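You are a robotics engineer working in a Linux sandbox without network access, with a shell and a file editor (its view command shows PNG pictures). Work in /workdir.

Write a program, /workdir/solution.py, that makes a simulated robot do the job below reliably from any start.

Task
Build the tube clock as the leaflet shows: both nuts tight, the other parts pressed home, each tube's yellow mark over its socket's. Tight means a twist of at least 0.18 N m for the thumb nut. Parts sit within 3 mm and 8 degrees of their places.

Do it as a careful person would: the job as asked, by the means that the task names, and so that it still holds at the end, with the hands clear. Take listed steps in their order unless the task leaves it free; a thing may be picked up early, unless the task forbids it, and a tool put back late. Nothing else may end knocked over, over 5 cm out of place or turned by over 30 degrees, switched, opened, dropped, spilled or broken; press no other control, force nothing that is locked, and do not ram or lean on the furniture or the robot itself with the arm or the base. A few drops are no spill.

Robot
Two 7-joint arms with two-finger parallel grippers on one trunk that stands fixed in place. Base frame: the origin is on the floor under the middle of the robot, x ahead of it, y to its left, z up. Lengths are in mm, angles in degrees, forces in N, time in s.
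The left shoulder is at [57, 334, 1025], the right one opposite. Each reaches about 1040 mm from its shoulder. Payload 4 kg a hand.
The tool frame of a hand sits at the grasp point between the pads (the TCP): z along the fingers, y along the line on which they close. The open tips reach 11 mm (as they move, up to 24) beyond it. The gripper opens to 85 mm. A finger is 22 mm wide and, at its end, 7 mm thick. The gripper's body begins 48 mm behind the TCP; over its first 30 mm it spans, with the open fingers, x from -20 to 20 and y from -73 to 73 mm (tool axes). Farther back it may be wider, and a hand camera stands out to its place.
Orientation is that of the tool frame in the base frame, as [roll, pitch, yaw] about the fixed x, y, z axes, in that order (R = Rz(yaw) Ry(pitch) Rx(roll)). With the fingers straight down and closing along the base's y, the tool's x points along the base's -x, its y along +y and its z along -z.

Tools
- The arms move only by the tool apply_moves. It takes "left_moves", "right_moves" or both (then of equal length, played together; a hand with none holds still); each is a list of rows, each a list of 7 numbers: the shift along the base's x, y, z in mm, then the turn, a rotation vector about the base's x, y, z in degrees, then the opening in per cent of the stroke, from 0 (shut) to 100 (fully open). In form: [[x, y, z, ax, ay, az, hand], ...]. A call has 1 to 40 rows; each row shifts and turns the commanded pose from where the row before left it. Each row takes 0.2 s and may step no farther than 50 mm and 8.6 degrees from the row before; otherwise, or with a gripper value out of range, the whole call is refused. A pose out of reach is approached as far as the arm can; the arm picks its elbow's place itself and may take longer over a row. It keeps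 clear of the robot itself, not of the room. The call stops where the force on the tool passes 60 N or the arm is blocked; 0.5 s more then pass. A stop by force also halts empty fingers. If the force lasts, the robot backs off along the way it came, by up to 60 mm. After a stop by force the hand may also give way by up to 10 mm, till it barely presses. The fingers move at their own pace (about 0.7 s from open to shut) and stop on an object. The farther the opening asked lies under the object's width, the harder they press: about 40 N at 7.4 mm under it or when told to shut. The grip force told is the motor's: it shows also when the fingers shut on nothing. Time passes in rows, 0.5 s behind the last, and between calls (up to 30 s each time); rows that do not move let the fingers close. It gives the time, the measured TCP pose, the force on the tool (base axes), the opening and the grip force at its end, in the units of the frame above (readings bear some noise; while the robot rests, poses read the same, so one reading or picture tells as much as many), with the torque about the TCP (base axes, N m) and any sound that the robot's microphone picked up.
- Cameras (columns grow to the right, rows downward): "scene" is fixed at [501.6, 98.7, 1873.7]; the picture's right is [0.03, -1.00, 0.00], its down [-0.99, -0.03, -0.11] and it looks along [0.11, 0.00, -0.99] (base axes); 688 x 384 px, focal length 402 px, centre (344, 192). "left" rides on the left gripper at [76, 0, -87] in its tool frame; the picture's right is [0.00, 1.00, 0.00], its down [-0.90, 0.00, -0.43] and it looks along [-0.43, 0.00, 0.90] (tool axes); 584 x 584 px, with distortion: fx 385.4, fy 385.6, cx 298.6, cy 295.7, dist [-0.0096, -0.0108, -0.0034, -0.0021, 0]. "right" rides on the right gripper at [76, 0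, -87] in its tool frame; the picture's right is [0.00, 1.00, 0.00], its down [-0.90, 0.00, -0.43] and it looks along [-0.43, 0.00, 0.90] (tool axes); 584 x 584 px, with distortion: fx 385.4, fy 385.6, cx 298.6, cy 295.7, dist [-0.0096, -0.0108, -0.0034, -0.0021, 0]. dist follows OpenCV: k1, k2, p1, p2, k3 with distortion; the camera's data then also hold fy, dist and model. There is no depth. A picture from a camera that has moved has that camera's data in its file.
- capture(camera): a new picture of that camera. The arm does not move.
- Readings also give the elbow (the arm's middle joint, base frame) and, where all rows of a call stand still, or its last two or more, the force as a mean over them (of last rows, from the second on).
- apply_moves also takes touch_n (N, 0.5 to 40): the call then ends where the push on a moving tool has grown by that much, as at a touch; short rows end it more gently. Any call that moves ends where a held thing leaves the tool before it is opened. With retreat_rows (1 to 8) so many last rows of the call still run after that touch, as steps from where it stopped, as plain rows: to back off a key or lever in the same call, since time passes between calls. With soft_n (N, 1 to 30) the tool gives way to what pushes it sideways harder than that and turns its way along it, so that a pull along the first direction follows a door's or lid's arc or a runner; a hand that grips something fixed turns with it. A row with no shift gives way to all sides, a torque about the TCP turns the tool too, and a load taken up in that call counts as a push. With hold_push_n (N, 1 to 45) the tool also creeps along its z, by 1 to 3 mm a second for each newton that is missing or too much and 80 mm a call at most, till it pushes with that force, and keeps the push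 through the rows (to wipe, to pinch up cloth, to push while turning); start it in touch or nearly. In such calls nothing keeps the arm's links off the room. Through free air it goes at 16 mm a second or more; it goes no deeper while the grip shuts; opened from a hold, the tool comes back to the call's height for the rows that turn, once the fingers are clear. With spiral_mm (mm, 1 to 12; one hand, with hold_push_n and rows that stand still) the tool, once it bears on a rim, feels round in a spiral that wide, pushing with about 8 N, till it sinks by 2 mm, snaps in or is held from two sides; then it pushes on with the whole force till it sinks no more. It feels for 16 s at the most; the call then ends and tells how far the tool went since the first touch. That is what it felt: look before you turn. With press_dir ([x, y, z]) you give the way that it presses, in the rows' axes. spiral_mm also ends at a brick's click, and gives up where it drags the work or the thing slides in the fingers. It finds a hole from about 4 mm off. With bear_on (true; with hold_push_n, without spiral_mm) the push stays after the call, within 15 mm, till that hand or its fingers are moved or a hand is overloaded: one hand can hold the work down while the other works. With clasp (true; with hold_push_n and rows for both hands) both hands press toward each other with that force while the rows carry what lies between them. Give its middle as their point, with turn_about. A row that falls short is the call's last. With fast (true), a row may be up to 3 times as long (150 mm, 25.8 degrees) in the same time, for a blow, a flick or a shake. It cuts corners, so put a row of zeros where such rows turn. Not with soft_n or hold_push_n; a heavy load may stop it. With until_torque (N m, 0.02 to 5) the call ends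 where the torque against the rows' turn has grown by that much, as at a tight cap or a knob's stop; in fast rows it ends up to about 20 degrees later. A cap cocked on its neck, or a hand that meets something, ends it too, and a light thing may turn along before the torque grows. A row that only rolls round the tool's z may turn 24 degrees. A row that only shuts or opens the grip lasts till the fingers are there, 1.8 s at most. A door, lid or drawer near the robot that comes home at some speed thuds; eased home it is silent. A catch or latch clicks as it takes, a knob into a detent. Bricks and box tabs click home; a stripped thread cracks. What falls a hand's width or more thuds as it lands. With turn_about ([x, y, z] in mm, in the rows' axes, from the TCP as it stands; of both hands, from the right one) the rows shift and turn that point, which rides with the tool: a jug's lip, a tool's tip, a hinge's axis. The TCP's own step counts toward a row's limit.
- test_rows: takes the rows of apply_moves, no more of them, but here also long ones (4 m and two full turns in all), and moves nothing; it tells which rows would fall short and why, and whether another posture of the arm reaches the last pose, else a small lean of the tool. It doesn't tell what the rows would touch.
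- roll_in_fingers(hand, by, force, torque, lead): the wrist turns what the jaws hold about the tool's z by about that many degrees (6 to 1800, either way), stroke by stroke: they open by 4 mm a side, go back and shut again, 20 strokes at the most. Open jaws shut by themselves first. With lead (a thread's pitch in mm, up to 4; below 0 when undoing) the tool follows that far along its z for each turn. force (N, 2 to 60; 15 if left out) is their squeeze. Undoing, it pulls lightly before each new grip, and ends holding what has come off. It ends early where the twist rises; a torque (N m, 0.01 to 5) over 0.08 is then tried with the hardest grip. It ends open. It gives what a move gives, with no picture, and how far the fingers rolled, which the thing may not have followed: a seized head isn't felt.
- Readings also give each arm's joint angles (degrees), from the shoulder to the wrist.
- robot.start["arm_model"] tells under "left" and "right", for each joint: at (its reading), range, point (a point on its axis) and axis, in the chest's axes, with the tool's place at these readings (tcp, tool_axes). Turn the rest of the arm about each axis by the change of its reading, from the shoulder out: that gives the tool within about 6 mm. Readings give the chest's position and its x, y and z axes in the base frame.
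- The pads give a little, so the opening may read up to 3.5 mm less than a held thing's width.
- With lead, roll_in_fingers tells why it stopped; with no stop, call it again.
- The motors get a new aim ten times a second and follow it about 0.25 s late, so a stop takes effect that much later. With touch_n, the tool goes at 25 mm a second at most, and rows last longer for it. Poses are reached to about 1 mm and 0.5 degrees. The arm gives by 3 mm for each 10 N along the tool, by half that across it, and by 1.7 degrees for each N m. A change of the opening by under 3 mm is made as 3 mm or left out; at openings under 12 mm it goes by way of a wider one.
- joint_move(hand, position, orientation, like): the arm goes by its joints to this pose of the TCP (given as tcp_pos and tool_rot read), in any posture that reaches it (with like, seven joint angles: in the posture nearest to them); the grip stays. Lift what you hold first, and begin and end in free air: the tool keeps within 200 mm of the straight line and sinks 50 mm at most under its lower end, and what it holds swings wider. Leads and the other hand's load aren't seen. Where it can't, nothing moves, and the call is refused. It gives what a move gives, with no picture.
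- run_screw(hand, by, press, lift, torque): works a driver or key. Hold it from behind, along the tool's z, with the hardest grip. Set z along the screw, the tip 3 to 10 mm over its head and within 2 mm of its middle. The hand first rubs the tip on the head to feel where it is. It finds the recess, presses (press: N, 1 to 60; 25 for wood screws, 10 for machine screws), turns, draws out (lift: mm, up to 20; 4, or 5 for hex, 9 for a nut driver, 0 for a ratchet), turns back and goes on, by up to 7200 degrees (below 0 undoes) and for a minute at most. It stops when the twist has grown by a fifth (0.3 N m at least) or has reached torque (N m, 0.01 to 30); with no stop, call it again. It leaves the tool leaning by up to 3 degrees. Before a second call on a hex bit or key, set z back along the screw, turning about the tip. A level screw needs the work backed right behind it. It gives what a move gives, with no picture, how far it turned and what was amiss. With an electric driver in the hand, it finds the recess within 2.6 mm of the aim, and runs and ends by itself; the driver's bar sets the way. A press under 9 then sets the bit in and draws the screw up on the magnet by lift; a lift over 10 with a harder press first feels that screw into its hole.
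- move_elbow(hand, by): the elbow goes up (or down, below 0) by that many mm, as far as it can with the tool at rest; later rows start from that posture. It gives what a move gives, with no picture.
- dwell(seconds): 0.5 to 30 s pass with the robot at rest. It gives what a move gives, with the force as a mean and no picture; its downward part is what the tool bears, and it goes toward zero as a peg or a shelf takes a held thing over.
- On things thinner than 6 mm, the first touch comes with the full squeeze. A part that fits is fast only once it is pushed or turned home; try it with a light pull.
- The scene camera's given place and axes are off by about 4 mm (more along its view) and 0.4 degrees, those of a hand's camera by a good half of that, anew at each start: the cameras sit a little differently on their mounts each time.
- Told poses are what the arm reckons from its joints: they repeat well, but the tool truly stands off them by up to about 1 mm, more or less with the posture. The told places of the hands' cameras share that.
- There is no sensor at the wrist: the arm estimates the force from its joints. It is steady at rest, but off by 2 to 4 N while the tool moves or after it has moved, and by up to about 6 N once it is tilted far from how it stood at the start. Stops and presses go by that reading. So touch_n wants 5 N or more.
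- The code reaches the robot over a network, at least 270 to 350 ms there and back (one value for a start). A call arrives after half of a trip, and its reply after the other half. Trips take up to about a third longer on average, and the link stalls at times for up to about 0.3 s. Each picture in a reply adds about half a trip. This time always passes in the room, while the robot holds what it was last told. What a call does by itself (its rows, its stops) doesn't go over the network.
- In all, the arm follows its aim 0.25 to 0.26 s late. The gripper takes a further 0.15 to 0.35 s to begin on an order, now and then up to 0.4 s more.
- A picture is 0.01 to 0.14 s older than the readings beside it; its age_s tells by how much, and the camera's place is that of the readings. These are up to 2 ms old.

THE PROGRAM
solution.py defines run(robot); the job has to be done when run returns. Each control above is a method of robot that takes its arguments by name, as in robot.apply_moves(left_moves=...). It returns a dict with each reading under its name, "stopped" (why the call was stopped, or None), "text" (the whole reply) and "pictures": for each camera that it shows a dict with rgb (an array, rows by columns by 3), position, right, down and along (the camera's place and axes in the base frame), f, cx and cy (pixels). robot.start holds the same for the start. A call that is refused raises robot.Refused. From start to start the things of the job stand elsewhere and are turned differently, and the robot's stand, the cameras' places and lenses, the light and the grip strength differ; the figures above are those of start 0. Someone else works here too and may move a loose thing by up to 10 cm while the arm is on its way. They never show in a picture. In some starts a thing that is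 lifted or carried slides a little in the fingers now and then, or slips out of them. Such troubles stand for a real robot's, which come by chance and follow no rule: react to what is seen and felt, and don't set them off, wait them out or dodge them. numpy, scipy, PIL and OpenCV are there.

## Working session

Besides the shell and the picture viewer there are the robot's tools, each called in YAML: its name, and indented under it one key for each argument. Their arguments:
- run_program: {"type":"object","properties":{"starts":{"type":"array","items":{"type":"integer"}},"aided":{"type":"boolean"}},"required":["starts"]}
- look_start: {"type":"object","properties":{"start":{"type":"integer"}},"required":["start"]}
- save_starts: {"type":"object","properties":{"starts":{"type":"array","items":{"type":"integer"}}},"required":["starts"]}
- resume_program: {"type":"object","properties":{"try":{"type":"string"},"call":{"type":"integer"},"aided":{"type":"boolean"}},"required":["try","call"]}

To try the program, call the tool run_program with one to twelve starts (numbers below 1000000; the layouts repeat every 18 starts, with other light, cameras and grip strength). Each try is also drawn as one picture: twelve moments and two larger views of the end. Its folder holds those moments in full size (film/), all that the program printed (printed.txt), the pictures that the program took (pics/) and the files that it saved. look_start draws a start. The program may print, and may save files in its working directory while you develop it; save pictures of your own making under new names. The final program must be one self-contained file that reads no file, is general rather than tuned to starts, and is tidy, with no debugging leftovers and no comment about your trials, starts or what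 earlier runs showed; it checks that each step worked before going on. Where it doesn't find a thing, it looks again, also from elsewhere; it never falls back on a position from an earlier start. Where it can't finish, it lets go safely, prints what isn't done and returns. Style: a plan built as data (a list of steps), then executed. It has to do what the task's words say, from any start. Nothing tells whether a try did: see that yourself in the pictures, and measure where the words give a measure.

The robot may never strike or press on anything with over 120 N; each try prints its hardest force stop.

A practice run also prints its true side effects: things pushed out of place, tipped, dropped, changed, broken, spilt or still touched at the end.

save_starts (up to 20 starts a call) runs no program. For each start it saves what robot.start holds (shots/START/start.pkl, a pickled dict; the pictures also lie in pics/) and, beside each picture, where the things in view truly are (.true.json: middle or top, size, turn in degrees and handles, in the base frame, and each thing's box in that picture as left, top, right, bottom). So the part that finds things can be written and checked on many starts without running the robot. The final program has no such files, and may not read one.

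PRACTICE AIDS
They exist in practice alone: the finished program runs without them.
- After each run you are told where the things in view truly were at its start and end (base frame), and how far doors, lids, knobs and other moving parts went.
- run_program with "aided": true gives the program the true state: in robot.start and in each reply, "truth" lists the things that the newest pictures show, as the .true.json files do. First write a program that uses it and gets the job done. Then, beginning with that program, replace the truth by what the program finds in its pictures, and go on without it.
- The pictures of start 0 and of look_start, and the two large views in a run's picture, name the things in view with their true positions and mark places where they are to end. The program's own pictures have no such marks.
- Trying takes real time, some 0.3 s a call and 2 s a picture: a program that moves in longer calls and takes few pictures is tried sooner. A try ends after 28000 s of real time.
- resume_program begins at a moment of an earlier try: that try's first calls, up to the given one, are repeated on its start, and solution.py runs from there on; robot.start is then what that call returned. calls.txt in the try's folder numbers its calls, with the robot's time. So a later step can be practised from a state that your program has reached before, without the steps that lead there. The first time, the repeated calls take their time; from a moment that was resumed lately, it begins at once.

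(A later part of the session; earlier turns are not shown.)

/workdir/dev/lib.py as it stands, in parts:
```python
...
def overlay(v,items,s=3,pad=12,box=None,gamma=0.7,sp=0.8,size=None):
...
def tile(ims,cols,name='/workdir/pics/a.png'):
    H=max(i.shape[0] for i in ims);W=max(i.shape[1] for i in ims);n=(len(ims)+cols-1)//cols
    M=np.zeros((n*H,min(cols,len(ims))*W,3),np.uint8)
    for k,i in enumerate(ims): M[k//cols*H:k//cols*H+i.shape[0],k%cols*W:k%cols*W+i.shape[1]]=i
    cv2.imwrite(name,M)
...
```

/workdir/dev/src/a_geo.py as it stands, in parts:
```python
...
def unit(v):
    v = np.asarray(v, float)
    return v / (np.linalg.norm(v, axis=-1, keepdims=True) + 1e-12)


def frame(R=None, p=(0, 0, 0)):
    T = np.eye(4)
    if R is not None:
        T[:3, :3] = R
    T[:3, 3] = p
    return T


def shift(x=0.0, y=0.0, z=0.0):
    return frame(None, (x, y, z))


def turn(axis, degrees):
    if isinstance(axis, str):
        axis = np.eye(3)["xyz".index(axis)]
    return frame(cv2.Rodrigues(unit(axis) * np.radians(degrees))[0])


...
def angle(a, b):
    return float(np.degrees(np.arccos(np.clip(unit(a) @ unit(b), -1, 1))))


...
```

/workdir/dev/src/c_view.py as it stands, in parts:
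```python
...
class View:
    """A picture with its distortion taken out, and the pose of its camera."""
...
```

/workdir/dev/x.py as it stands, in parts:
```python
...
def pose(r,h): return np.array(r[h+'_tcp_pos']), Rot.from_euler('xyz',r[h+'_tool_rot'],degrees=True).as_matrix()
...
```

```bash
cd /workdir; python -c "
import pickle
s=pickle.load(open('shots/0/start.pkl','rb'))
print([k for k in s])
for h in ('left','right'):
    m=s['arm_model'][h]
    print(h, type(m))
    for k,v in m.items():
        if isinstance(v,list) and isinstance(v[0],dict):
            for j in v: print('  ',j)
        else: print(k,v)
"; cat dev/lib.py; head -c 1500 runs/008_start0/calls.txt; ls runs/008_start0 | tr '\n' ' '
```

```text
['stopped', 'text', 't', 'left_tcp_pos', 'left_tool_rot', 'left_contact_force', 'left_torque', 'left_width', 'left_gripper_force', 'left_joint angles', 'left_elbow', 'right_tcp_pos', 'right_tool_rot', 'right_contact_force', 'right_torque', 'right_width', 'right_gripper_force', 'right_joint angles', 'right_elbow', 'chest position', 'chest axes', 'pictures', 'arm_model']
left <class 'dict'>
at [-38.35, 26.79, -85.31, 89.96, 26.62, 87.95, 132.63]
range [[-175.0, 175.0], [-126.0, 126.0], [-175.0, 175.0], [2.0, 145.0], [-175.0, 175.0], [-117.0, 117.0], [-175.0, 175.0]]
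point [[60.0, 330.0, -128.4], [56.7, 334.2, 0.0], [127.1, 398.1, 187.8], [197.3, 453.0, 378.5], [334.1, 295.6, 373.8], [405.5, 217.5, 369.9], [405.2, 217.3, 202.5]]
axis [[0.0, 0.0, -1.0], [-0.6205, 0.7842, 0.0], [0.3535, 0.2797, 0.8926], [0.647, 0.6161, -0.4493], [0.6759, -0.7361, -0.0362], [0.7366, 0.6764, -0.0016], [-0.0015, -0.0007, -1.0]]
slides [False, False, False, False, False, False, False]
tcp [405.0, 217.2, 60.4]
tool_axes [[-1.0, 0.0012, 0.0015], [0.0012, 1.0, -0.0007], [-0.0015, -0.0007, -1.0]]
right <class 'dict'>
at [12.16, 21.17, -26.17, 79.85, 9.27, 81.12, 141.74]
range [[-175.0, 175.0], [-126.0, 126.0], [-175.0, 175.0], [2.0, 145.0], [-175.0, 175.0], [-117.0, 117.0], [-175.0, 175.0]]
point [[60.0, -330.0, -128.4], [61.1, -335.3, 0.0], [136.7, -325.5, 196.2], [207.3, -304.5, 393.4], [365.3, -172.0, 362.2], [447.4, -107.1, 345.8], [447.2, -107.0, 178.3]]
axis [[0.0, 0.0, 1.0], [-0.2106, 0.9776, 0.0], [-0.353, -0.076, -0.9325], [-0.591, 0.7908, 0.1593], [-0.7762, -0.6113, 0.1546], [-0.6187, 0.7856, 0.0001], [0.0002, 0.0, 1.0]]
slides [False, False, False, False, False, False, False]
tcp [447.2, -107.0, 36.3]
tool_axes [[-1.0, 0.0007, 0.0002], [0.0007, 1.0, 0.0], [-0.0002, 0.0, -1.0]]
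import glob,pickle,sys,os,json,time
for _f in sorted(glob.glob('/workdir/dev/src/*.py')): exec(compile(open(_f).read(),_f,'exec'))
np.set_printoptions(suppress=True,precision=2,linewidth=170)
def loadviews(R):
    cams=pickle.load(open(R+'/cams.pk','rb')); V={}
    for n,T in cams.items():
        v=View(pickle.load(open(f'{R}/{n}.pkl','rb'))['pic'],T)
        v.free[340:,:180]=0; v.free[340:,410:]=0; v.free[530:]=0
        V[n]=v
    return V
def ortho(v,T,xr,yr,z,s=5,grid=10):
    X,Y=np.meshgrid(np.arange(xr[0],xr[1],1/s),np.arange(yr[1],yr[0],-1/s))
    im=cv2.remap(v.rgb,v.pixel(put(T,np.dstack([X,Y,X*0+z]))).astype(np.float32),None,cv2.INTER_CUBIC)[:,:,::-1].copy()
    im=(255*(im/255.)**0.7).astype(np.uint8)
    for x in range(int(np.ceil(xr[0]/grid))*grid,xr[1],grid):
        for y in range(int(np.ceil(yr[0]/grid))*grid,yr[1],grid):
            cv2.drawMarker(im,(int((x-xr[0])*s),int((yr[1]-y)*s)),(255,0,255),0,5)
        cv2.putText(im,str(x),(int((x-xr[0])*s)-8,12),0,0.4,(0,255,255))
    for y in range(int(np.ceil(yr[0]/grid))*grid,yr[1],grid): cv2.putText(im,str(y),(0,int((yr[1]-y)*s)+4),0,0.4,(0,255,255))
    return im
def overlay(v,items,s=3,pad=12,box=None,gamma=0.7,sp=0.8,size=None):
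    P=[]
    for sh,T in items:
        p,_=sh.outline(put(inv(T),v.eye),sp); P.append(v.pixel(put(T,p)))
    P=np.vstack(P)
    if box is None:
        lo=np.clip(P.min(0)-pad,0,560).astype(int); hi=np.clip(P.max(0)+pad,24,584).astype(int)
        if size: 
            c=(lo+hi)//2; h=max(hi-lo)//2; lo=c-h; hi=c+h; s=size/(2*h)
    else: lo,hi=np.array(box[:2]),np.array(box[2:])
    M=np.array([[s,0,-lo[0]*s],[0,s,-lo[1]*s]],float)
    im=cv2.warpAffine(v.rgb,M,tuple(np.rint((hi-lo)*s).astype(int)),flags=cv2.INTER_CUBIC)[:,:,::-1]
    im=(255*(im/255.)**gamma).astype(np.uint8)
    for q in (P-lo)*s: 
        x,y=int(round(q[0])),int(round(q[1]))
        if 0<=x<im.shape[1] and 0<=y<im.shape[0]: im[y,x]=(255,0,255)
    return im[::-1,::-1].copy()
def tile(ims,cols,name='/workdir/pics/a.png'):
    H=max(i.shape[0] for i in ims);W=max(i.shape[1] for i in ims);n=(len(ims)+cols-1)//cols
    M=np.zeros((n*H,min(cols,len(ims))*W,3),np.uint8)
    for k,i in enumerate(ims): M[k//cols*H:k//cols*H+i.shape[0],k%cols*W:k%cols*W+i.shape[1]]=i
    cv2.imwrite(name,M)
from scipy.spatial import cKDTree
def anchor(sh,pts):
    """each outline point as a mix of two corners"""
    a,b=sh.edges[:,0],sh.edges[:,1]; d=b-a; L=(d*d).sum(1)
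    t=np.clip(np.einsum('nek,ek->ne',pts[:,None]-a,d)/L,0,1)
    e=np.linalg.norm(a+t[...,None]*d-pts[:,None],axis=2).argmin(1)
    # corner indices within the owning solid
    own=np.concatenate([[k]*len(s.edges) for k,s in enumerate(sh.solids)]).astype(int); off=np.r_[0,np.cumsum([len(s.points) for s in sh.solids])]
    ia=np.array([off[own[k]]+np.linalg.norm(sh.solids[own[k]].points-a[k],axis=1).argmin() for k in e],int)
    ib=np.array([off[own[k]]+np.linalg.norm(sh.solids[own[k]].points-b[k],axis=1).argmin() for k in e],int)
    return ia,ib,t[np.arange(len(pts)),e][:,None]
def paramfit(build,par,free,obs,poses,pose_sig,view_sig=(.3,.3,.3,.05,.05,.05),reaches=(6,4,3,2,2,2),sp=1.5,verbose=True):
    """obs: list of (view, pose index). poses: list of 4x4. pose_sig: 6 sigmas (step prior)"""
    par=dict(par); poses=list(poses); nf=len(free); dv=np.zeros((len(obs),6)); T0=[v.T.copy() for v,_ in obs]; P0=list(poses)
    for reach in reaches:
        sh=build(par); D=[(build({**par,k:par[k]+0.01}).corners-sh.corners)/0.01 for k in free]
        N=nf+6*len(poses)+6*len(obs); H=np.zeros((N,N)); g=np.zeros(N); rs=[]
        for n,(v,pi) in enumerate(obs):
            T=poses[pi]; p,al=sh.outline(put(inv(T),v.eye),sp)
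            W,uv,nr,w=edge_matches(v,put(T,p),al@T[:3,:3].T,reach)
            if len(W)<5: continue
            ia,ib,t=anchor(sh,put(inv(T),W)); u0=v.pixel(W)
            G=np.stack([((v.pixel(W+0.01*e)-u0)*nr).sum(1)/0.01 for e in np.eye(3)],1)
            r=((uv-u0)*nr).sum(1); w=w/(1+(r/(0.25*reach))**2)**2/0.5**2/4; rs.append(r[w>0.1])
            J=np.zeros((len(W),N))
            for k,d in enumerate(D): J[:,k]=(G*((d[ia]*(1-t)+d[ib]*t)@T[:3,:3].T)).sum(1)
            o=nf+6*pi; J[:,o:o+3]=G; J[:,o+3:o+6]=np.radians(np.cross(W-T[:3,3],G))
            o=nf+6*len(poses)+6*n; J[:,o:o+3]=-G; J[:,o+3:o+6]=-np.radians(np.cross(W-v.eye,G))
            H+=J.T@(J*w[:,None]); g+=J.T@(w*r)
        sig=np.r_[np.full(nf,2.),np.tile(pose_sig,len(poses)),np.tile(view_sig,len(obs))]
        x0=np.r_[np.zeros(nf),np.concatenate([gap(a,b) for a,b in zip(P0,poses)]),dv.ravel()]
        C=np.linalg.inv(H+np.diag(sig**-2.)); x=C@(g-x0/sig**2)
        for k,name in enumerate(free): par[name]+=x[k]
        poses=[nudged(T,x[nf+6*i:nf+6*i+6]) for i,T in enumerate(poses)]
        dv+=x[nf+6*len(poses):].reshape(-1,6)
        for (v,_),T,d in zip(obs,T0,dv): v.T=nudged(T,d)
    if verbose:
        print('med',np.median(np.abs(np.concatenate(rs))).round(3),' '.join('%s=%.2f(%.2f)'%(k,par[k],np.sqrt(C[i,i])) for i,k in enumerate(free)))
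        for a,b in zip(P0,poses): print('  pose moved',gap(a,b))
    return par,poses
def loadrun(R):
    V={}
    for pre in 'LR':
        fs=sorted(glob.glob(f'{R}/{pre}[0-9]*.pkl')); pics=[pickle.load(open(f,'rb'))['pic'] for f in fs]
        if not fs: continue
        X,met=find_mount(pics,85.1); print(pre,gap(MOUNT,X),round(met,2))
        for f,p in zip(fs,pics):
            v=View(p); v.T=v.told@inv(MOUNT)@X; v.free[340:,:190]=0; v.free[340:,410:]=0; v.free[530:]=0; V[f[-7:-4]]=v
    return V
1 1.6 s apply_moves
2 1.9 s capture
3 3.8 s apply_moves
4 4.2 s capture
5 5.9 s test_rows
6 7.7 s apply_moves
7 11.7 s apply_moves
8 12.8 s apply_moves
9 13.8 s apply_moves
10 14.2 s capture
11 16.7 s apply_moves
12 17.7 s apply_moves
13 19.4 s apply_moves
14 20.6 s apply_moves
15 20.9 s capture
16 26.0 s apply_moves
17 27.5 s apply_moves
18 27.8 s capture
19 29.4 s apply_moves
20 29.7 s capture
21 31.1 s apply_moves
22 33.1 s apply_moves
23 33.5 s capture
24 42.0 s apply_moves
25 42.5 s capture
26 44.8 s apply_moves
27 46.1 s apply_moves
28 46.5 s capture
29 48.1 s apply_moves
30 50.0 s apply_moves
31 54.5 s apply_moves
32 55.7 s apply_moves
33 56.0 s capture
34 58.5 s apply_moves
35 61.2 s apply_moves
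36 62.8 s apply_moves
37 64.6 s apply_moves
38 65.0 s capture
39 67.2 s apply_moves
40 68.2 s apply_moves
41 68.5 s capture
42 69.9 s apply_moves
43 70.3 s capture
44 71.7 s apply_moves
45 73.8 s apply_moves
46 74.2 s capture
47 94.2 s apply_moves
48 94.6 s capture
49 97.0 s apply_moves
50 98.4 s apply_moves
51 98.8 s capture
52 100.4 s apply_moves
53 102.4 s apply_moves
calls.txt driver0.png driver1.png driver2.png driver3.png driver4.png film film.png log.txt pics power0.png power1.png power2.png power3.png power4.png printed.txt solution.py v001.pkl v002.pkl v003.pkl v004.pkl v005.pkl v006.pkl v007.pkl v008.pkl v009.pkl v010.pkl v011.pkl v012.pkl v013.pkl v014.pkl v015.pkl v016.pkl 
```

```bash
cd /workdir; cat > dev/src/f_arm.py <<'EOF'
# ---------------------------------------------------------------- the arms

UPPER_ARM, FOREARM, WRIST_TO_TCP, SWIVEL = 420.8, 314.3, 309.5, 35.0
ROW_MM, ROW_DEGREES, ROWS_A_CALL = 45.0, 8.0, 40


class Trouble(Exception):
    """A step didn't go as it should."""


def signed_angle(a, b, axis):
    return np.degrees(np.arctan2((np.cross(a, b) * axis).sum(-1), (a * b).sum(-1)))


def between(A, B, step=ROW_MM, winding=0):
    """Poses from A (left out) to B: the tool's z swings the short way, and its roll makes so many more turns."""
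    axis = np.cross(A[:3, 2], B[:3, 2])
    axis = axis if np.linalg.norm(axis) > 1e-6 else A[:3, 0]
    swing = angle(A[:3, 2], B[:3, 2])
    roll = signed_angle((turn(axis, swing) @ A)[:3, 0], B[:3, 0], B[:3, 2]) + 360 * winding
    way = B[:3, 3] - A[:3, 3]
    n = int(np.ceil(max(1, np.linalg.norm(way) / step, np.hypot(swing, roll) / ROW_DEGREES)))
    return [frame((turn(axis, s * swing) @ A @ turn("z", s * roll))[:3, :3], A[:3, 3] + s * way)
            for s in np.arange(1, n + 1) / n]


class Arm:
    """One arm with its gripper and camera. Its poses are in the frame that both arms share."""

    def __init__(self, robot, name):
        self.robot, self.name, self.side = robot, name, 1 if name == "left" else -1
        model = robot.start["arm_model"][name]
        self.shoulder = np.array(robot.start["chest position"]) + [*model["point"][0][:2], 0]
        self.limits = np.array(model["range"])
        self.offset, self.mount, self.opening = np.zeros(3), MOUNT, STROKE
        self.part, self.grasp = None, None
        self.read(robot.start)
        self.pose = self.measured

    def read(self, reply):
        def value(key):
            return np.array(reply[f"{self.name}_{key}"], float)
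        self.measured = frame(Rotation.from_euler("xyz", value("tool_rot"), degrees=True).as_matrix(),
                              value("tcp_pos") + self.offset)
        self.width, self.force, self.joints = float(value("width")), value("contact_force"), value("joint angles")
        self.elbow, self.stopped, self.text = value("elbow"), reply["stopped"], reply["text"]

    def elbow_circle(self, poses):
        """The wrist's place, the middle and radius of the elbow's circle, and the circle's up and out."""
        wrist = poses[..., :3, 3] - WRIST_TO_TCP * poses[..., :3, 2]
        span = np.linalg.norm(wrist - self.shoulder, axis=-1, keepdims=True)
        ahead = (wrist - self.shoulder) / span
        foot = (UPPER_ARM ** 2 - FOREARM ** 2 + span ** 2) / (2 * span)
        up = unit(UP - ahead[..., 2:] * ahead)
        radius = np.sqrt(np.maximum(UPPER_ARM ** 2 - foot ** 2, 1))
        return wrist, self.shoulder + foot * ahead, radius, up, self.side * np.cross(up, ahead)

    @property
    def swivel(self):
        _, middle, _, up, out = self.elbow_circle(self.measured)
        return float(np.degrees(np.arctan2((self.elbow - middle) @ out, (self.elbow - middle) @ up)))

    def posture(self, poses, swivel=SWIVEL):
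        """The joint angles for these poses, and the reach (mm) that is left."""
        wrist, middle, radius, up, out = self.elbow_circle(poses)
        elbow = middle + radius * (np.cos(np.radians(swivel)) * up + np.sin(np.radians(swivel)) * out)
        links = [UP, unit(elbow - self.shoulder), unit(wrist - elbow), poses[..., :3, 2]]
        hinges = [np.array([0, 1.0, 0])] + [unit(np.cross(a, b)) for a, b in zip(links, links[1:])]
        hinges.append(-poses[..., :3, 1])
        joints = []
        for k, link in enumerate(links):
            joints.append(signed_angle(hinges[k], hinges[k + 1], link) * (self.side if k else -self.side))
            if k < 3:
                joints.append(signed_angle(link, links[k + 1], hinges[k + 1]))
        return np.stack(joints, -1), UPPER_ARM + FOREARM - np.linalg.norm(wrist - self.shoulder, axis=-1)

    def strain(self, poses):
        """How awkward these poses are for the arm: 0 at ease, inf if out of reach."""
        joints, spare = self.posture(poses)
        room = np.minimum(joints - self.limits[:, 0], self.limits[:, 1] - joints)
        least = np.minimum(np.minimum(room[..., :6].min(-1), joints[..., 5] - 8), spare)
        return np.where(least < 7, np.inf, np.maximum(1 - least / 30, 0) + np.maximum(1 - room[..., 6] / 25, 0))

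    def wound(self, A, B, step=ROW_MM):
        """The poses from A to B, rolling the way that keeps the last joint off its stops."""
        def worst(poses):
            rolls = np.unwrap(self.posture(np.array([A, *poses]))[0][:, 6], period=360)
            return np.abs(rolls - 360 * np.round((rolls[0] - self.joints[6]) / 360))[-1]
        return min((between(A, B, step, winding) for winding in (0, -1, 1)), key=worst)

    def rows(self, poses):
        return [[*map(float, gap(A, B)), self.opening / STROKE * 100] for A, B in zip([self.pose, *poses], poses)]

    def follow(self, poses, **options):
        """Moves through the poses; tells whether the tool got to the last one."""
        for first in range(0, len(poses), ROWS_A_CALL):
            some = poses[first:first + ROWS_A_CALL]
            self.read(self.robot.apply_moves(**{self.name + "_moves": self.rows(some)}, **options))
            miss = gap(self.measured, some[-1])
            if self.stopped or "out of reach" in self.text or np.linalg.norm(miss[:3]) > 6:
                self.pose = self.measured
                return False
            self.pose = some[-1]
        return True

    def go(self, goal, step=ROW_MM, **options):
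        return self.follow(between(self.pose, goal, step), **options)

    def stay(self, rows=1, **options):
        self.follow([self.pose] * rows, **options)
        if options:
            self.pose = self.measured

    def grip(self, opening):
        self.opening = float(np.clip(opening, 0, STROKE))
        self.stay()

    def command(self, control, **arguments):
        self.read(getattr(self.robot, control)(hand=self.name, **arguments))
        self.pose = self.measured

    def picture(self):
        return self.robot.capture(camera=self.name)["pictures"][self.name]

    def view(self, picture):
        view = View(picture)
        view.tool = shift(*self.offset) @ view.told @ inv(MOUNT)
        view.T = view.tool @ self.mount
        return view

    def look(self):
        view = self.view(self.picture())
        self.pose = view.tool
        return view
EOF
cat > /tmp/t.py <<'EOF'
exec(open('/workdir/dev/lib.py').read())
class R: pass
for n in (0,3,7):
    r=R(); r.start=pickle.load(open(f'/workdir/shots/{n}/start.pkl','rb'))
    for h in ('left','right'):
        a=Arm(r,h); print(round(a.swivel,1),a.posture(a.pose,a.swivel)[0],a.joints,a.strain(a.pose))
EOF
python /tmp/t.py
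python - <<'EOF'
import json
for t in json.load(open('/workdir/shots/0/pics/000_scene.true.json')) if isinstance(json.load(open('/workdir/shots/0/pics/000_scene.true.json')),list) else json.load(open('/workdir/shots/0/pics/000_scene.true.json'))['things']:
    print({k:v for k,v in t.items() if k!='box'})
EOF
```

```text
38.6 [-41.73  25.94 -89.58  91.47  25.88  88.55 131.57] [-38.4  26.8 -85.3  90.   26.6  88.  132.6] 0.010607335810721041
12.7 [ 10.04  20.78 -29.38  80.53  10.14  81.3  140.55] [ 12.2  21.2 -26.2  79.8   9.3  81.1 141.7] 0.0
46.8 [-27.54  37.82 -76.81  83.41  36.71  87.09 131.9 ] [-25.3  38.7 -74.   81.9  37.   86.4 132.8] 0.0
11.9 [ 13.09  20.01 -26.73  71.08   8.93  90.96 141.83] [ 15.1  20.3 -23.5  70.6   8.   90.7 143. ] 0.2830685731460477
32.5 [-29.85  22.84 -77.1   83.91  22.3   90.6  133.98] [-26.3  23.7 -72.7  82.4  22.6  90.2 135.1] 0.1448689158467943
18.2 [ -2.11  20.38 -43.62  81.98  13.99  83.03 138.63] [  0.6  21.  -39.8  80.9  13.3  82.8 139.8] 0.011623671390249002
{'name': 'cover plate', 'centre': [717.0, -220.0, 776.0], 'size': [244.0, 48.0, 5.0], 'yaw': -90.0, 'tilt': 0, 'foot_top_z': [774.0, 779.0]}
{'name': 'driver module', 'centre': [610.0, -171.0, 770.0], 'size': [34.0, 24.0, 15.0], 'yaw': -132.0, 'tilt': 0, 'foot_top_z': [762.0, 777.0]}
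{'name': 'timer module', 'centre': [796.0, -26.0, 757.0], 'size': [28.0, 28.0, 14.0], 'yaw': 5.0, 'tilt': 180, 'foot_top_z': [750.0, 764.0]}
{'name': 'power module', 'centre': [535.0, -155.0, 773.0], 'size': [32.0, 20.0, 22.0], 'yaw': 156.0, 'tilt': 0, 'foot_top_z': [762.0, 783.0]}
{'name': 'thumb nut', 'centre': [544.0, -87.0, 769.0], 'size': [26.0, 26.0, 15.0], 'yaw': 25.0, 'tilt': 0, 'foot_top_z': [762.0, 777.0]}
{'name': 'setting knob', 'centre': [532.0, -237.0, 770.0], 'size': [22.0, 22.0, 17.0], 'yaw': 96.0, 'tilt': 0, 'foot_top_z': [762.0, 779.0]}
{'name': 'colon lamp', 'centre': [562.0, 264.0, 793.0], 'size': [12.0, 12.0, 54.0], 'yaw': -90.0, 'tilt': 0, 'foot_top_z': [766.0, 820.0]}
{'name': 'thumb nut', 'centre': [660.0, -343.0, 769.0], 'size': [26.0, 26.0, 15.0], 'yaw': 175.0, 'tilt': 0, 'foot_top_z': [762.0, 777.0]}
{'name': 'setting knob', 'centre': [593.0, -112.0, 770.0], 'size': [22.0, 22.0, 17.0], 'yaw': 140.0, 'tilt': 0, 'foot_top_z': [762.0, 779.0]}
{'name': 'colon lamp', 'centre': [632.0, 264.0, 793.0], 'size': [12.0, 12.0, 54.0], 'yaw': -90.0, 'tilt': 0, 'foot_top_z': [766.0, 820.0]}
{'name': 'number tube', 'centre': [554.0, 184.0, 772.0], 'size': [21.0, 21.0, 70.0], 'yaw': -118.0, 'tilt': 91, 'foot_top_z': [759.0, 785.0]}
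{'name': 'number tube', 'centre': [674.0, 384.0, 772.0], 'size': [21.0, 21.0, 70.0], 'yaw': -175.0, 'tilt': 91, 'foot_top_z': [759.0, 785.0]}
{'name': 'number tube', 'centre': [733.0, 382.0, 772.0], 'size': [21.0, 21.0, 70.0], 'yaw': -148.0, 'tilt': 91, 'foot_top_z': [759.0, 785.0]}
{'name': 'number tube', 'centre': [749.0, 223.0, 772.0], 'size': [21.0, 21.0, 70.0], 'yaw': 175.0, 'tilt': 91, 'foot_top_z': [759.0, 785.0]}
{'name': 'number tube', 'centre': [632.0, 529.0, 760.0], 'size': [21.0, 21.0, 70.0], 'yaw': 58.0, 'tilt': 91, 'foot_top_z': [745.0, 775.0]}
{'name': 'number tube', 'centre': [791.0, 179.0, 766.0], 'size': [21.0, 21.0, 70.0], 'yaw': -3.0, 'tilt': 77, 'foot_top_z': [747.0, 786.0]}
```

```bash
cd /workdir; cat > dev/exp.py <<'EOF'
exec(open('/workdir/dev/lib.py').read())
LOG=open('log.txt','a')
def log(*a): print(*a,file=LOG,flush=True)
def down(yaw=0,tilt=0): return turn('z',yaw)@turn('y',-tilt)@frame(np.diag([1.,-1,-1]))
class Spy:
    """logs every call"""
    def __init__(s,robot): s.robot=robot; s.start=robot.start; s.Refused=robot.Refused; s.n=0; s.truth=robot.start.get('truth'); s.last=robot.start; pickle.dump(robot.start,open('start.pkl','wb'))
    def __getattr__(s,name):
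        def f(**k):
            s.n+=1
            r=getattr(s.robot,name)(**k)
            if name=='capture':
                s.truth=r.get('truth'); h=k['camera']
                pickle.dump({'pic':r['pictures'][h],'hand':h,'truth':s.truth,'w':s.last.get(h+'_width')},open('c%03d.pkl'%s.n,'wb')); log(s.n,'capture',h); return r
            if name=='test_rows': log(s.n,'test',r['text'][:300]); return r
            s.last=r; h=k.get('hand') or ('left' if 'left_moves' in k else 'right')
            o={a:b for a,b in k.items() if not a.endswith('_moves') and a!='hand'}
            log(s.n,name[:5],h[0],o or '',r[h+'_tcp_pos'],np.round(r[h+'_tool_rot']).astype(int).tolist(),'F',r[h+'_contact_force'],'w',r[h+'_width'],r[h+'_gripper_force'],'J',np.round(r[h+'_joint angles']).astype(int).tolist(),'t',r['t'])
            for l in r['text'].split('\n'):
                if l and not l.startswith(('left_','right_','t:','chest','right joints','left joints')): log('    >',l[:260])
            return r
        return f
def save(name,v,items,**k): cv2.imwrite(name+'.png',overlay(v,items,**k))
EOF
cat > solution.py <<'EOF'
exec(open('/workdir/dev/exp.py').read())
def run(robot):
    T0=robot.start['truth']; pickle.dump(T0,open('truth.pk','wb'))
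    robot=Spy(robot); L,R=Arm(robot,'left'),Arm(robot,'right')
    def to(a,T):
        if not a.follow(a.wound(a.pose,T)): log('SHORT')
        log('   swivel',round(a.swivel))
    def park(a): to(a,shift(400,a.side*480,1080)@down(0))
    park(L)
    for a,ys in ((R,(-60,-230,-400)),(L,(70,230,390,550))):
        for x,y in [(560,y) for y in ys[::-1]]+[(770,y) for y in ys]:
            o=down(0,10); to(a,shift(*(np.array([x,y,1060])-(o@MOUNT)[:3,3]))@o); a.look()
        for t in T0:
            c=np.array(t['centre'])
            if t['tilt']>5 and (c[1]>0)==(a is L):
                d=c-a.shoulder; az=np.degrees(np.arctan2(d[1],d[0]))
                for tilt in (10,20,30,40,50):
                    o=down(az,tilt); T=shift(*c)@o@shift(25,0,-85)
                    if np.isfinite(a.strain(T)): break
                to(a,shift(0,0,max(0,900-a.pose[2,3]))@a.pose); to(a,shift(0,0,40)@T); a.go(T); log('close',t['name'],c); a.look()
        to(a,shift(0,0,80)@a.pose); park(a)
EOF
```

```text
(no output)
```

run_program:
  starts: [18,19]
  aided: true

```text
start 18: the program ran to its end; ended at 95 s after 61 calls; force stops 0; side effects: none; picture: runs/009_start18/film.png
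truly, at the start (base frame, mm): cover plate middle [717.0, -220.0, 776.0], turned -90.0 degrees; driver module middle [610.0, -171.0, 770.0], turned -132.0 degrees; timer module middle [796.0, -26.0, 757.0], turned 5.0 degrees; power module middle [535.0, -155.0, 773.0], turned 156.0 degrees; thumb nut middle [544.0, -87.0, 769.0], turned 25.0 degrees; setting knob middle [532.0, -237.0, 770.0], turned 96.0 degrees; colon lamp middle [562.0, 264.0, 793.0], turned -90.0 degrees; thumb nut middle [660.0, -343.0, 769.0], turned 175.0 degrees; setting knob middle [593.0, -112.0, 770.0], turned 140.0 degrees; colon lamp middle [632.0, 264.0, 793.0], turned -90.0 degrees; number tube middle [554.0, 185.0, 772.0], turned -118.0 degrees; number tube middle [674.0, 384.0, 772.0], turned -175.0 degrees; number tube middle [733.0, 382.0, 772.0], turned -148.0 degrees; number tube middle [749.0, 223.0, 772.0], turned 175.0 degrees; number tube middle [632.0, 529.0, 760.0], turned 58.0 degrees; number tube middle [791.0, 180.0, 766.0], turned -3.0 degrees
truly, at the end (base frame, mm): cover plate middle [717.0, -220.0, 776.0], turned -90.0 degrees; driver module middle [610.0, -171.0, 770.0], turned -132.0 degrees; timer module middle [796.0, -26.0, 757.0], turned 5.0 degrees; power module middle [535.0, -155.0, 773.0], turned 156.0 degrees; thumb nut middle [544.0, -87.0, 769.0], turned 25.0 degrees; setting knob middle [532.0, -237.0, 770.0], turned 96.0 degrees; colon lamp middle [562.0, 264.0, 793.0], turned -90.0 degrees; thumb nut middle [660.0, -343.0, 769.0], turned 175.0 degrees; setting knob middle [593.0, -112.0, 770.0], turned 140.0 degrees; colon lamp middle [632.0, 264.0, 793.0], turned -90.0 degrees; number tube middle [554.0, 185.0, 772.0], turned -118.0 degrees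; number tube middle [674.0, 384.0, 772.0], turned -175.0 degrees; number tube middle [733.0, 382.0, 772.0], turned -148.0 degrees; number tube middle [749.0, 223.0, 772.0], turned 175.0 degrees; number tube middle [632.0, 529.0, 760.0], turned 58.0 degrees; number tube middle [791.0, 180.0, 766.0], turned -3.0 degrees

start 19: the program ran to its end; ended at 90 s after 61 calls; force stops 0; side effects: none; picture: runs/009_start19/film.png
truly, at the start (base frame, mm): cover plate middle [667.0, -320.0, 776.0], turned -90.0 degrees; driver module middle [510.0, -372.0, 770.0], turned -93.0 degrees; timer module middle [522.0, -251.0, 769.0], turned -93.0 degrees; power module middle [547.0, -469.0, 769.0], turned -126.0 degrees; thumb nut middle [503.0, -129.0, 769.0], turned -89.0 degrees; setting knob middle [568.0, -326.0, 770.0], turned 87.0 degrees; colon lamp middle [512.0, 164.0, 793.0], turned -90.0 degrees; thumb nut middle [496.0, -49.0, 769.0], turned -153.0 degrees; setting knob middle [457.0, -429.0, 770.0], turned -117.0 degrees; colon lamp middle [582.0, 164.0, 793.0], turned -90.0 degrees; number tube middle [682.0, 143.0, 772.0], turned -144.0 degrees; number tube middle [640.0, 208.0, 772.0], turned -135.0 degrees; number tube middle [515.0, 4.0, 772.0], turned 98.0 degrees; number tube middle [628.0, 282.0, 772.0], turned -57.0 degrees; number tube middle [520.0, 86.0, 772.0], turned -158.0 degrees; number tube middle [679.0, 275.0, 772.0], turned -91.0 degrees
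truly, at the end (base frame, mm): cover plate middle [667.0, -320.0, 776.0], turned -90.0 degrees; driver module middle [510.0, -372.0, 770.0], turned -93.0 degrees; timer module middle [522.0, -251.0, 769.0], turned -93.0 degrees; power module middle [547.0, -469.0, 769.0], turned -126.0 degrees; thumb nut middle [503.0, -129.0, 769.0], turned -89.0 degrees; setting knob middle [568.0, -326.0, 770.0], turned 87.0 degrees; colon lamp middle [512.0, 164.0, 793.0], turned -90.0 degrees; thumb nut middle [496.0, -49.0, 769.0], turned -153.0 degrees; setting knob middle [457.0, -429.0, 770.0], turned -117.0 degrees; colon lamp middle [582.0, 164.0, 793.0], turned -90.0 degrees; number tube middle [682.0, 143.0, 772.0], turned -144.0 degrees; number tube middle [640.0, 208.0, 772.0], turned -135.0 degrees; number tube middle [515.0, 4.0, 772.0], turned 98.0 degrees; number tube middle [628.0, 282.0, 772.0], turned -57.0 degrees; number tube middle [520.0, 86.0, 772.0], turned -158.0 degrees; number tube middle [679.0, 275.0, 772.0], turned -91.0 degrees
truly, parts that move: blue press top turns from 0 (shut) to 20 (open) degrees: 0 at the start, 0 to 0 on the way, 0 at the end
```

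```bash
cd /workdir; ls runs; d=$(ls -d runs/*start18); grep -v capture $d/log.txt | cut -c1-200 | awk 'NR<=24'; grep -c SHORT runs/*start1[89]/log.txt; grep swivel $d/log.txt | awk '{printf "%s ",$2}'
```

```text
002_start0
003_start0
004_start0
006_start0
007_start0
008_start0
009_start18
009_start19
1 apply l  [401.1, 480.5, 1079.9] [180, 0, 0] F [0.6, -0.6, -0.1] w 85.2 0.0 J [-61, 13, -47, 90, 9, 81, 14] t 5.3
   swivel 14
2 apply r  [501.5, -399.7, 960.7] [180, -10, 0] F [0.8, -0.6, 1.1] w 85.2 0.0 J [14, 18, 32, 105, -16, 51, 25] t 11.1
   swivel -10
4 apply r  [501.4, -229.2, 961.1] [180, -10, 0] F [1.2, 0.0, 0.4] w 85.2 0.0 J [38, 19, 31, 103, -10, 51, -3] t 13.3
   swivel -10
6 apply r  [501.3, -61.1, 961.0] [180, -10, 0] F [1.2, -0.3, -0.4] w 85.2 0.2 J [54, 28, 29, 90, -10, 56, -24] t 16.4
   swivel -14
8 apply r  [710.3, -58.3, 960.4] [180, -10, 0] F [0.6, 0.4, 1.1] w 85.2 0.1 J [32, 54, 24, 38, -17, 80, -17] t 19.7
   swivel -18
10 apply r  [710.9, -229.6, 961.5] [-180, -10, 0] F [0.9, -1.0, 0.9] w 85.2 0.0 J [20, 46, 25, 56, -18, 71, 1] t 22.0
   swivel -17
12 apply r  [711.8, -398.1, 960.0] [-180, -10, 0] F [0.7, 0.2, 1.1] w 85.2 0.1 J [3, 45, 22, 58, -19, 70, 17] t 25.1
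   swivel -15
14 apply r  [711.7, -399.7, 958.9] [-180, -10, 0] F [0.6, 0.2, 1.3] w 85.2 0.0 J [3, 45, 22, 58, -19, 70, 17] t 27.5
   swivel -15
15 apply r  [790.8, -30.4, 886.7] [180, -20, 22] F [1.0, 0.0, 0.2] w 85.2 0.1 J [27, 63, 18, 36, -18, 63, 6] t 30.9
   swivel -13
16 apply r  [792.2, -30.8, 849.4] [180, -20, 22] F [2.0, -1.0, 2.9] w 85.2 0.2 J [28, 64, 19, 40, -20, 58, 8] t 31.9
close timer module [796. -26. 757.]
18 apply r  [790.5, -29.2, 923.9] [180, -20, 22] F [1.3, -0.3, 0.9] w 85.2 0.0 J [27, 62, 20, 30, -19, 70, 6] t 34.5
   swivel -15
19 apply r  [400.7, -478.4, 1078.4] [-180, 0, 0] F [1.7, 0.7, 0.7] w 85.2 0.1 J [4, 9, 33, 92, -5, 80, 30] t 39.0
   swivel -6
runs/009_start18/log.txt:0
runs/009_start19/log.txt:0
14 -10 -10 -14 -18 -17 -15 -15 -13 -15 -6 23 18 18 22 32 31 33 36 36 27 26 28 28 31 30 33 34 25 26 39 45 13 
```

```bash
cd /workdir; cat > /tmp/t.py <<'EOF'
exec(open('/workdir/dev/lib.py').read())
fs=sorted(glob.glob(sys.argv[1]+'/c*.pkl')); ims=[]
for f in fs:
    p=pickle.load(open(f,'rb')); im=cv2.resize(p['pic']['rgb'][:,:,::-1],(292,292),interpolation=cv2.INTER_AREA).copy(); cv2.putText(im,f[-8:-4],(3,12),0,.45,(0,255,255)); ims.append(im)
tile(ims,6)
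EOF
python /tmp/t.py runs/009_start18
```

```text
(no output)
```

View /workdir/pics/a.png

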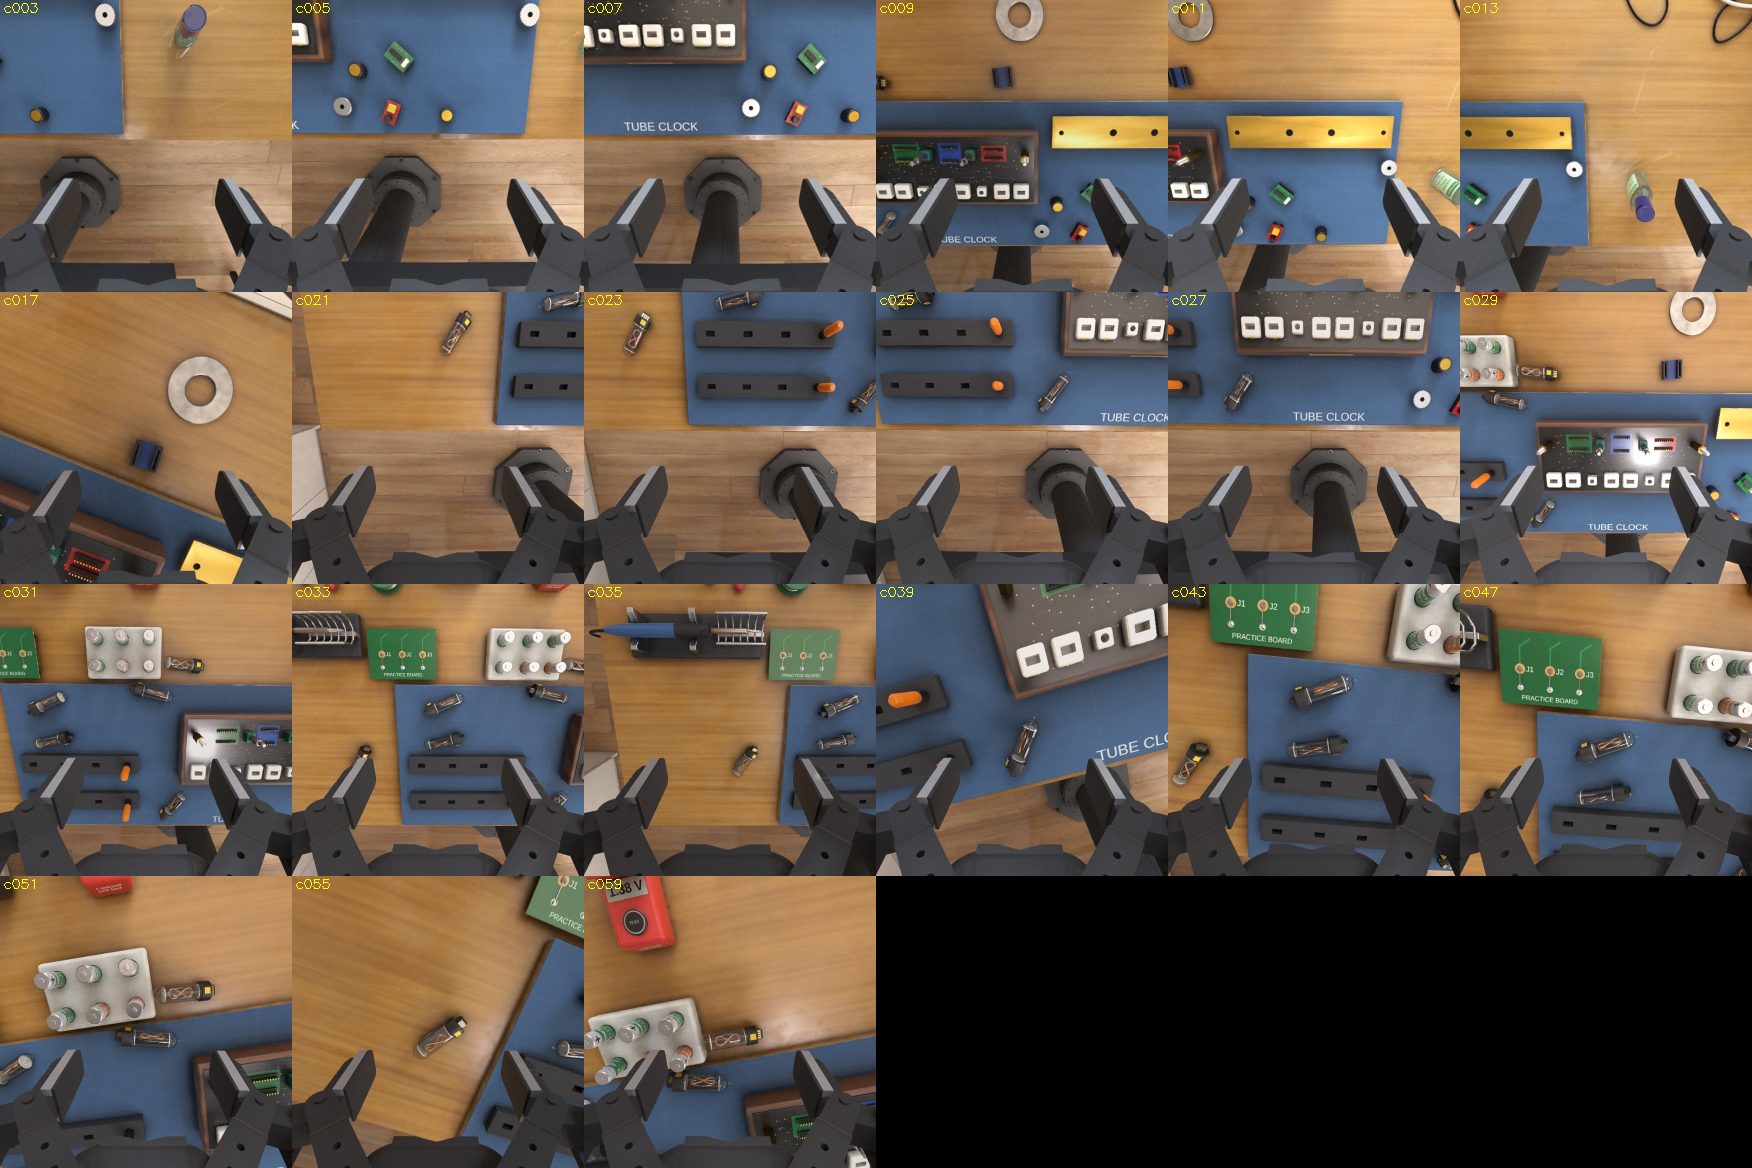

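```bash
cd /workdir; sed -i 's/(560,y) for y/(580,y) for y/' solution.py
```

```text
(no output)
```

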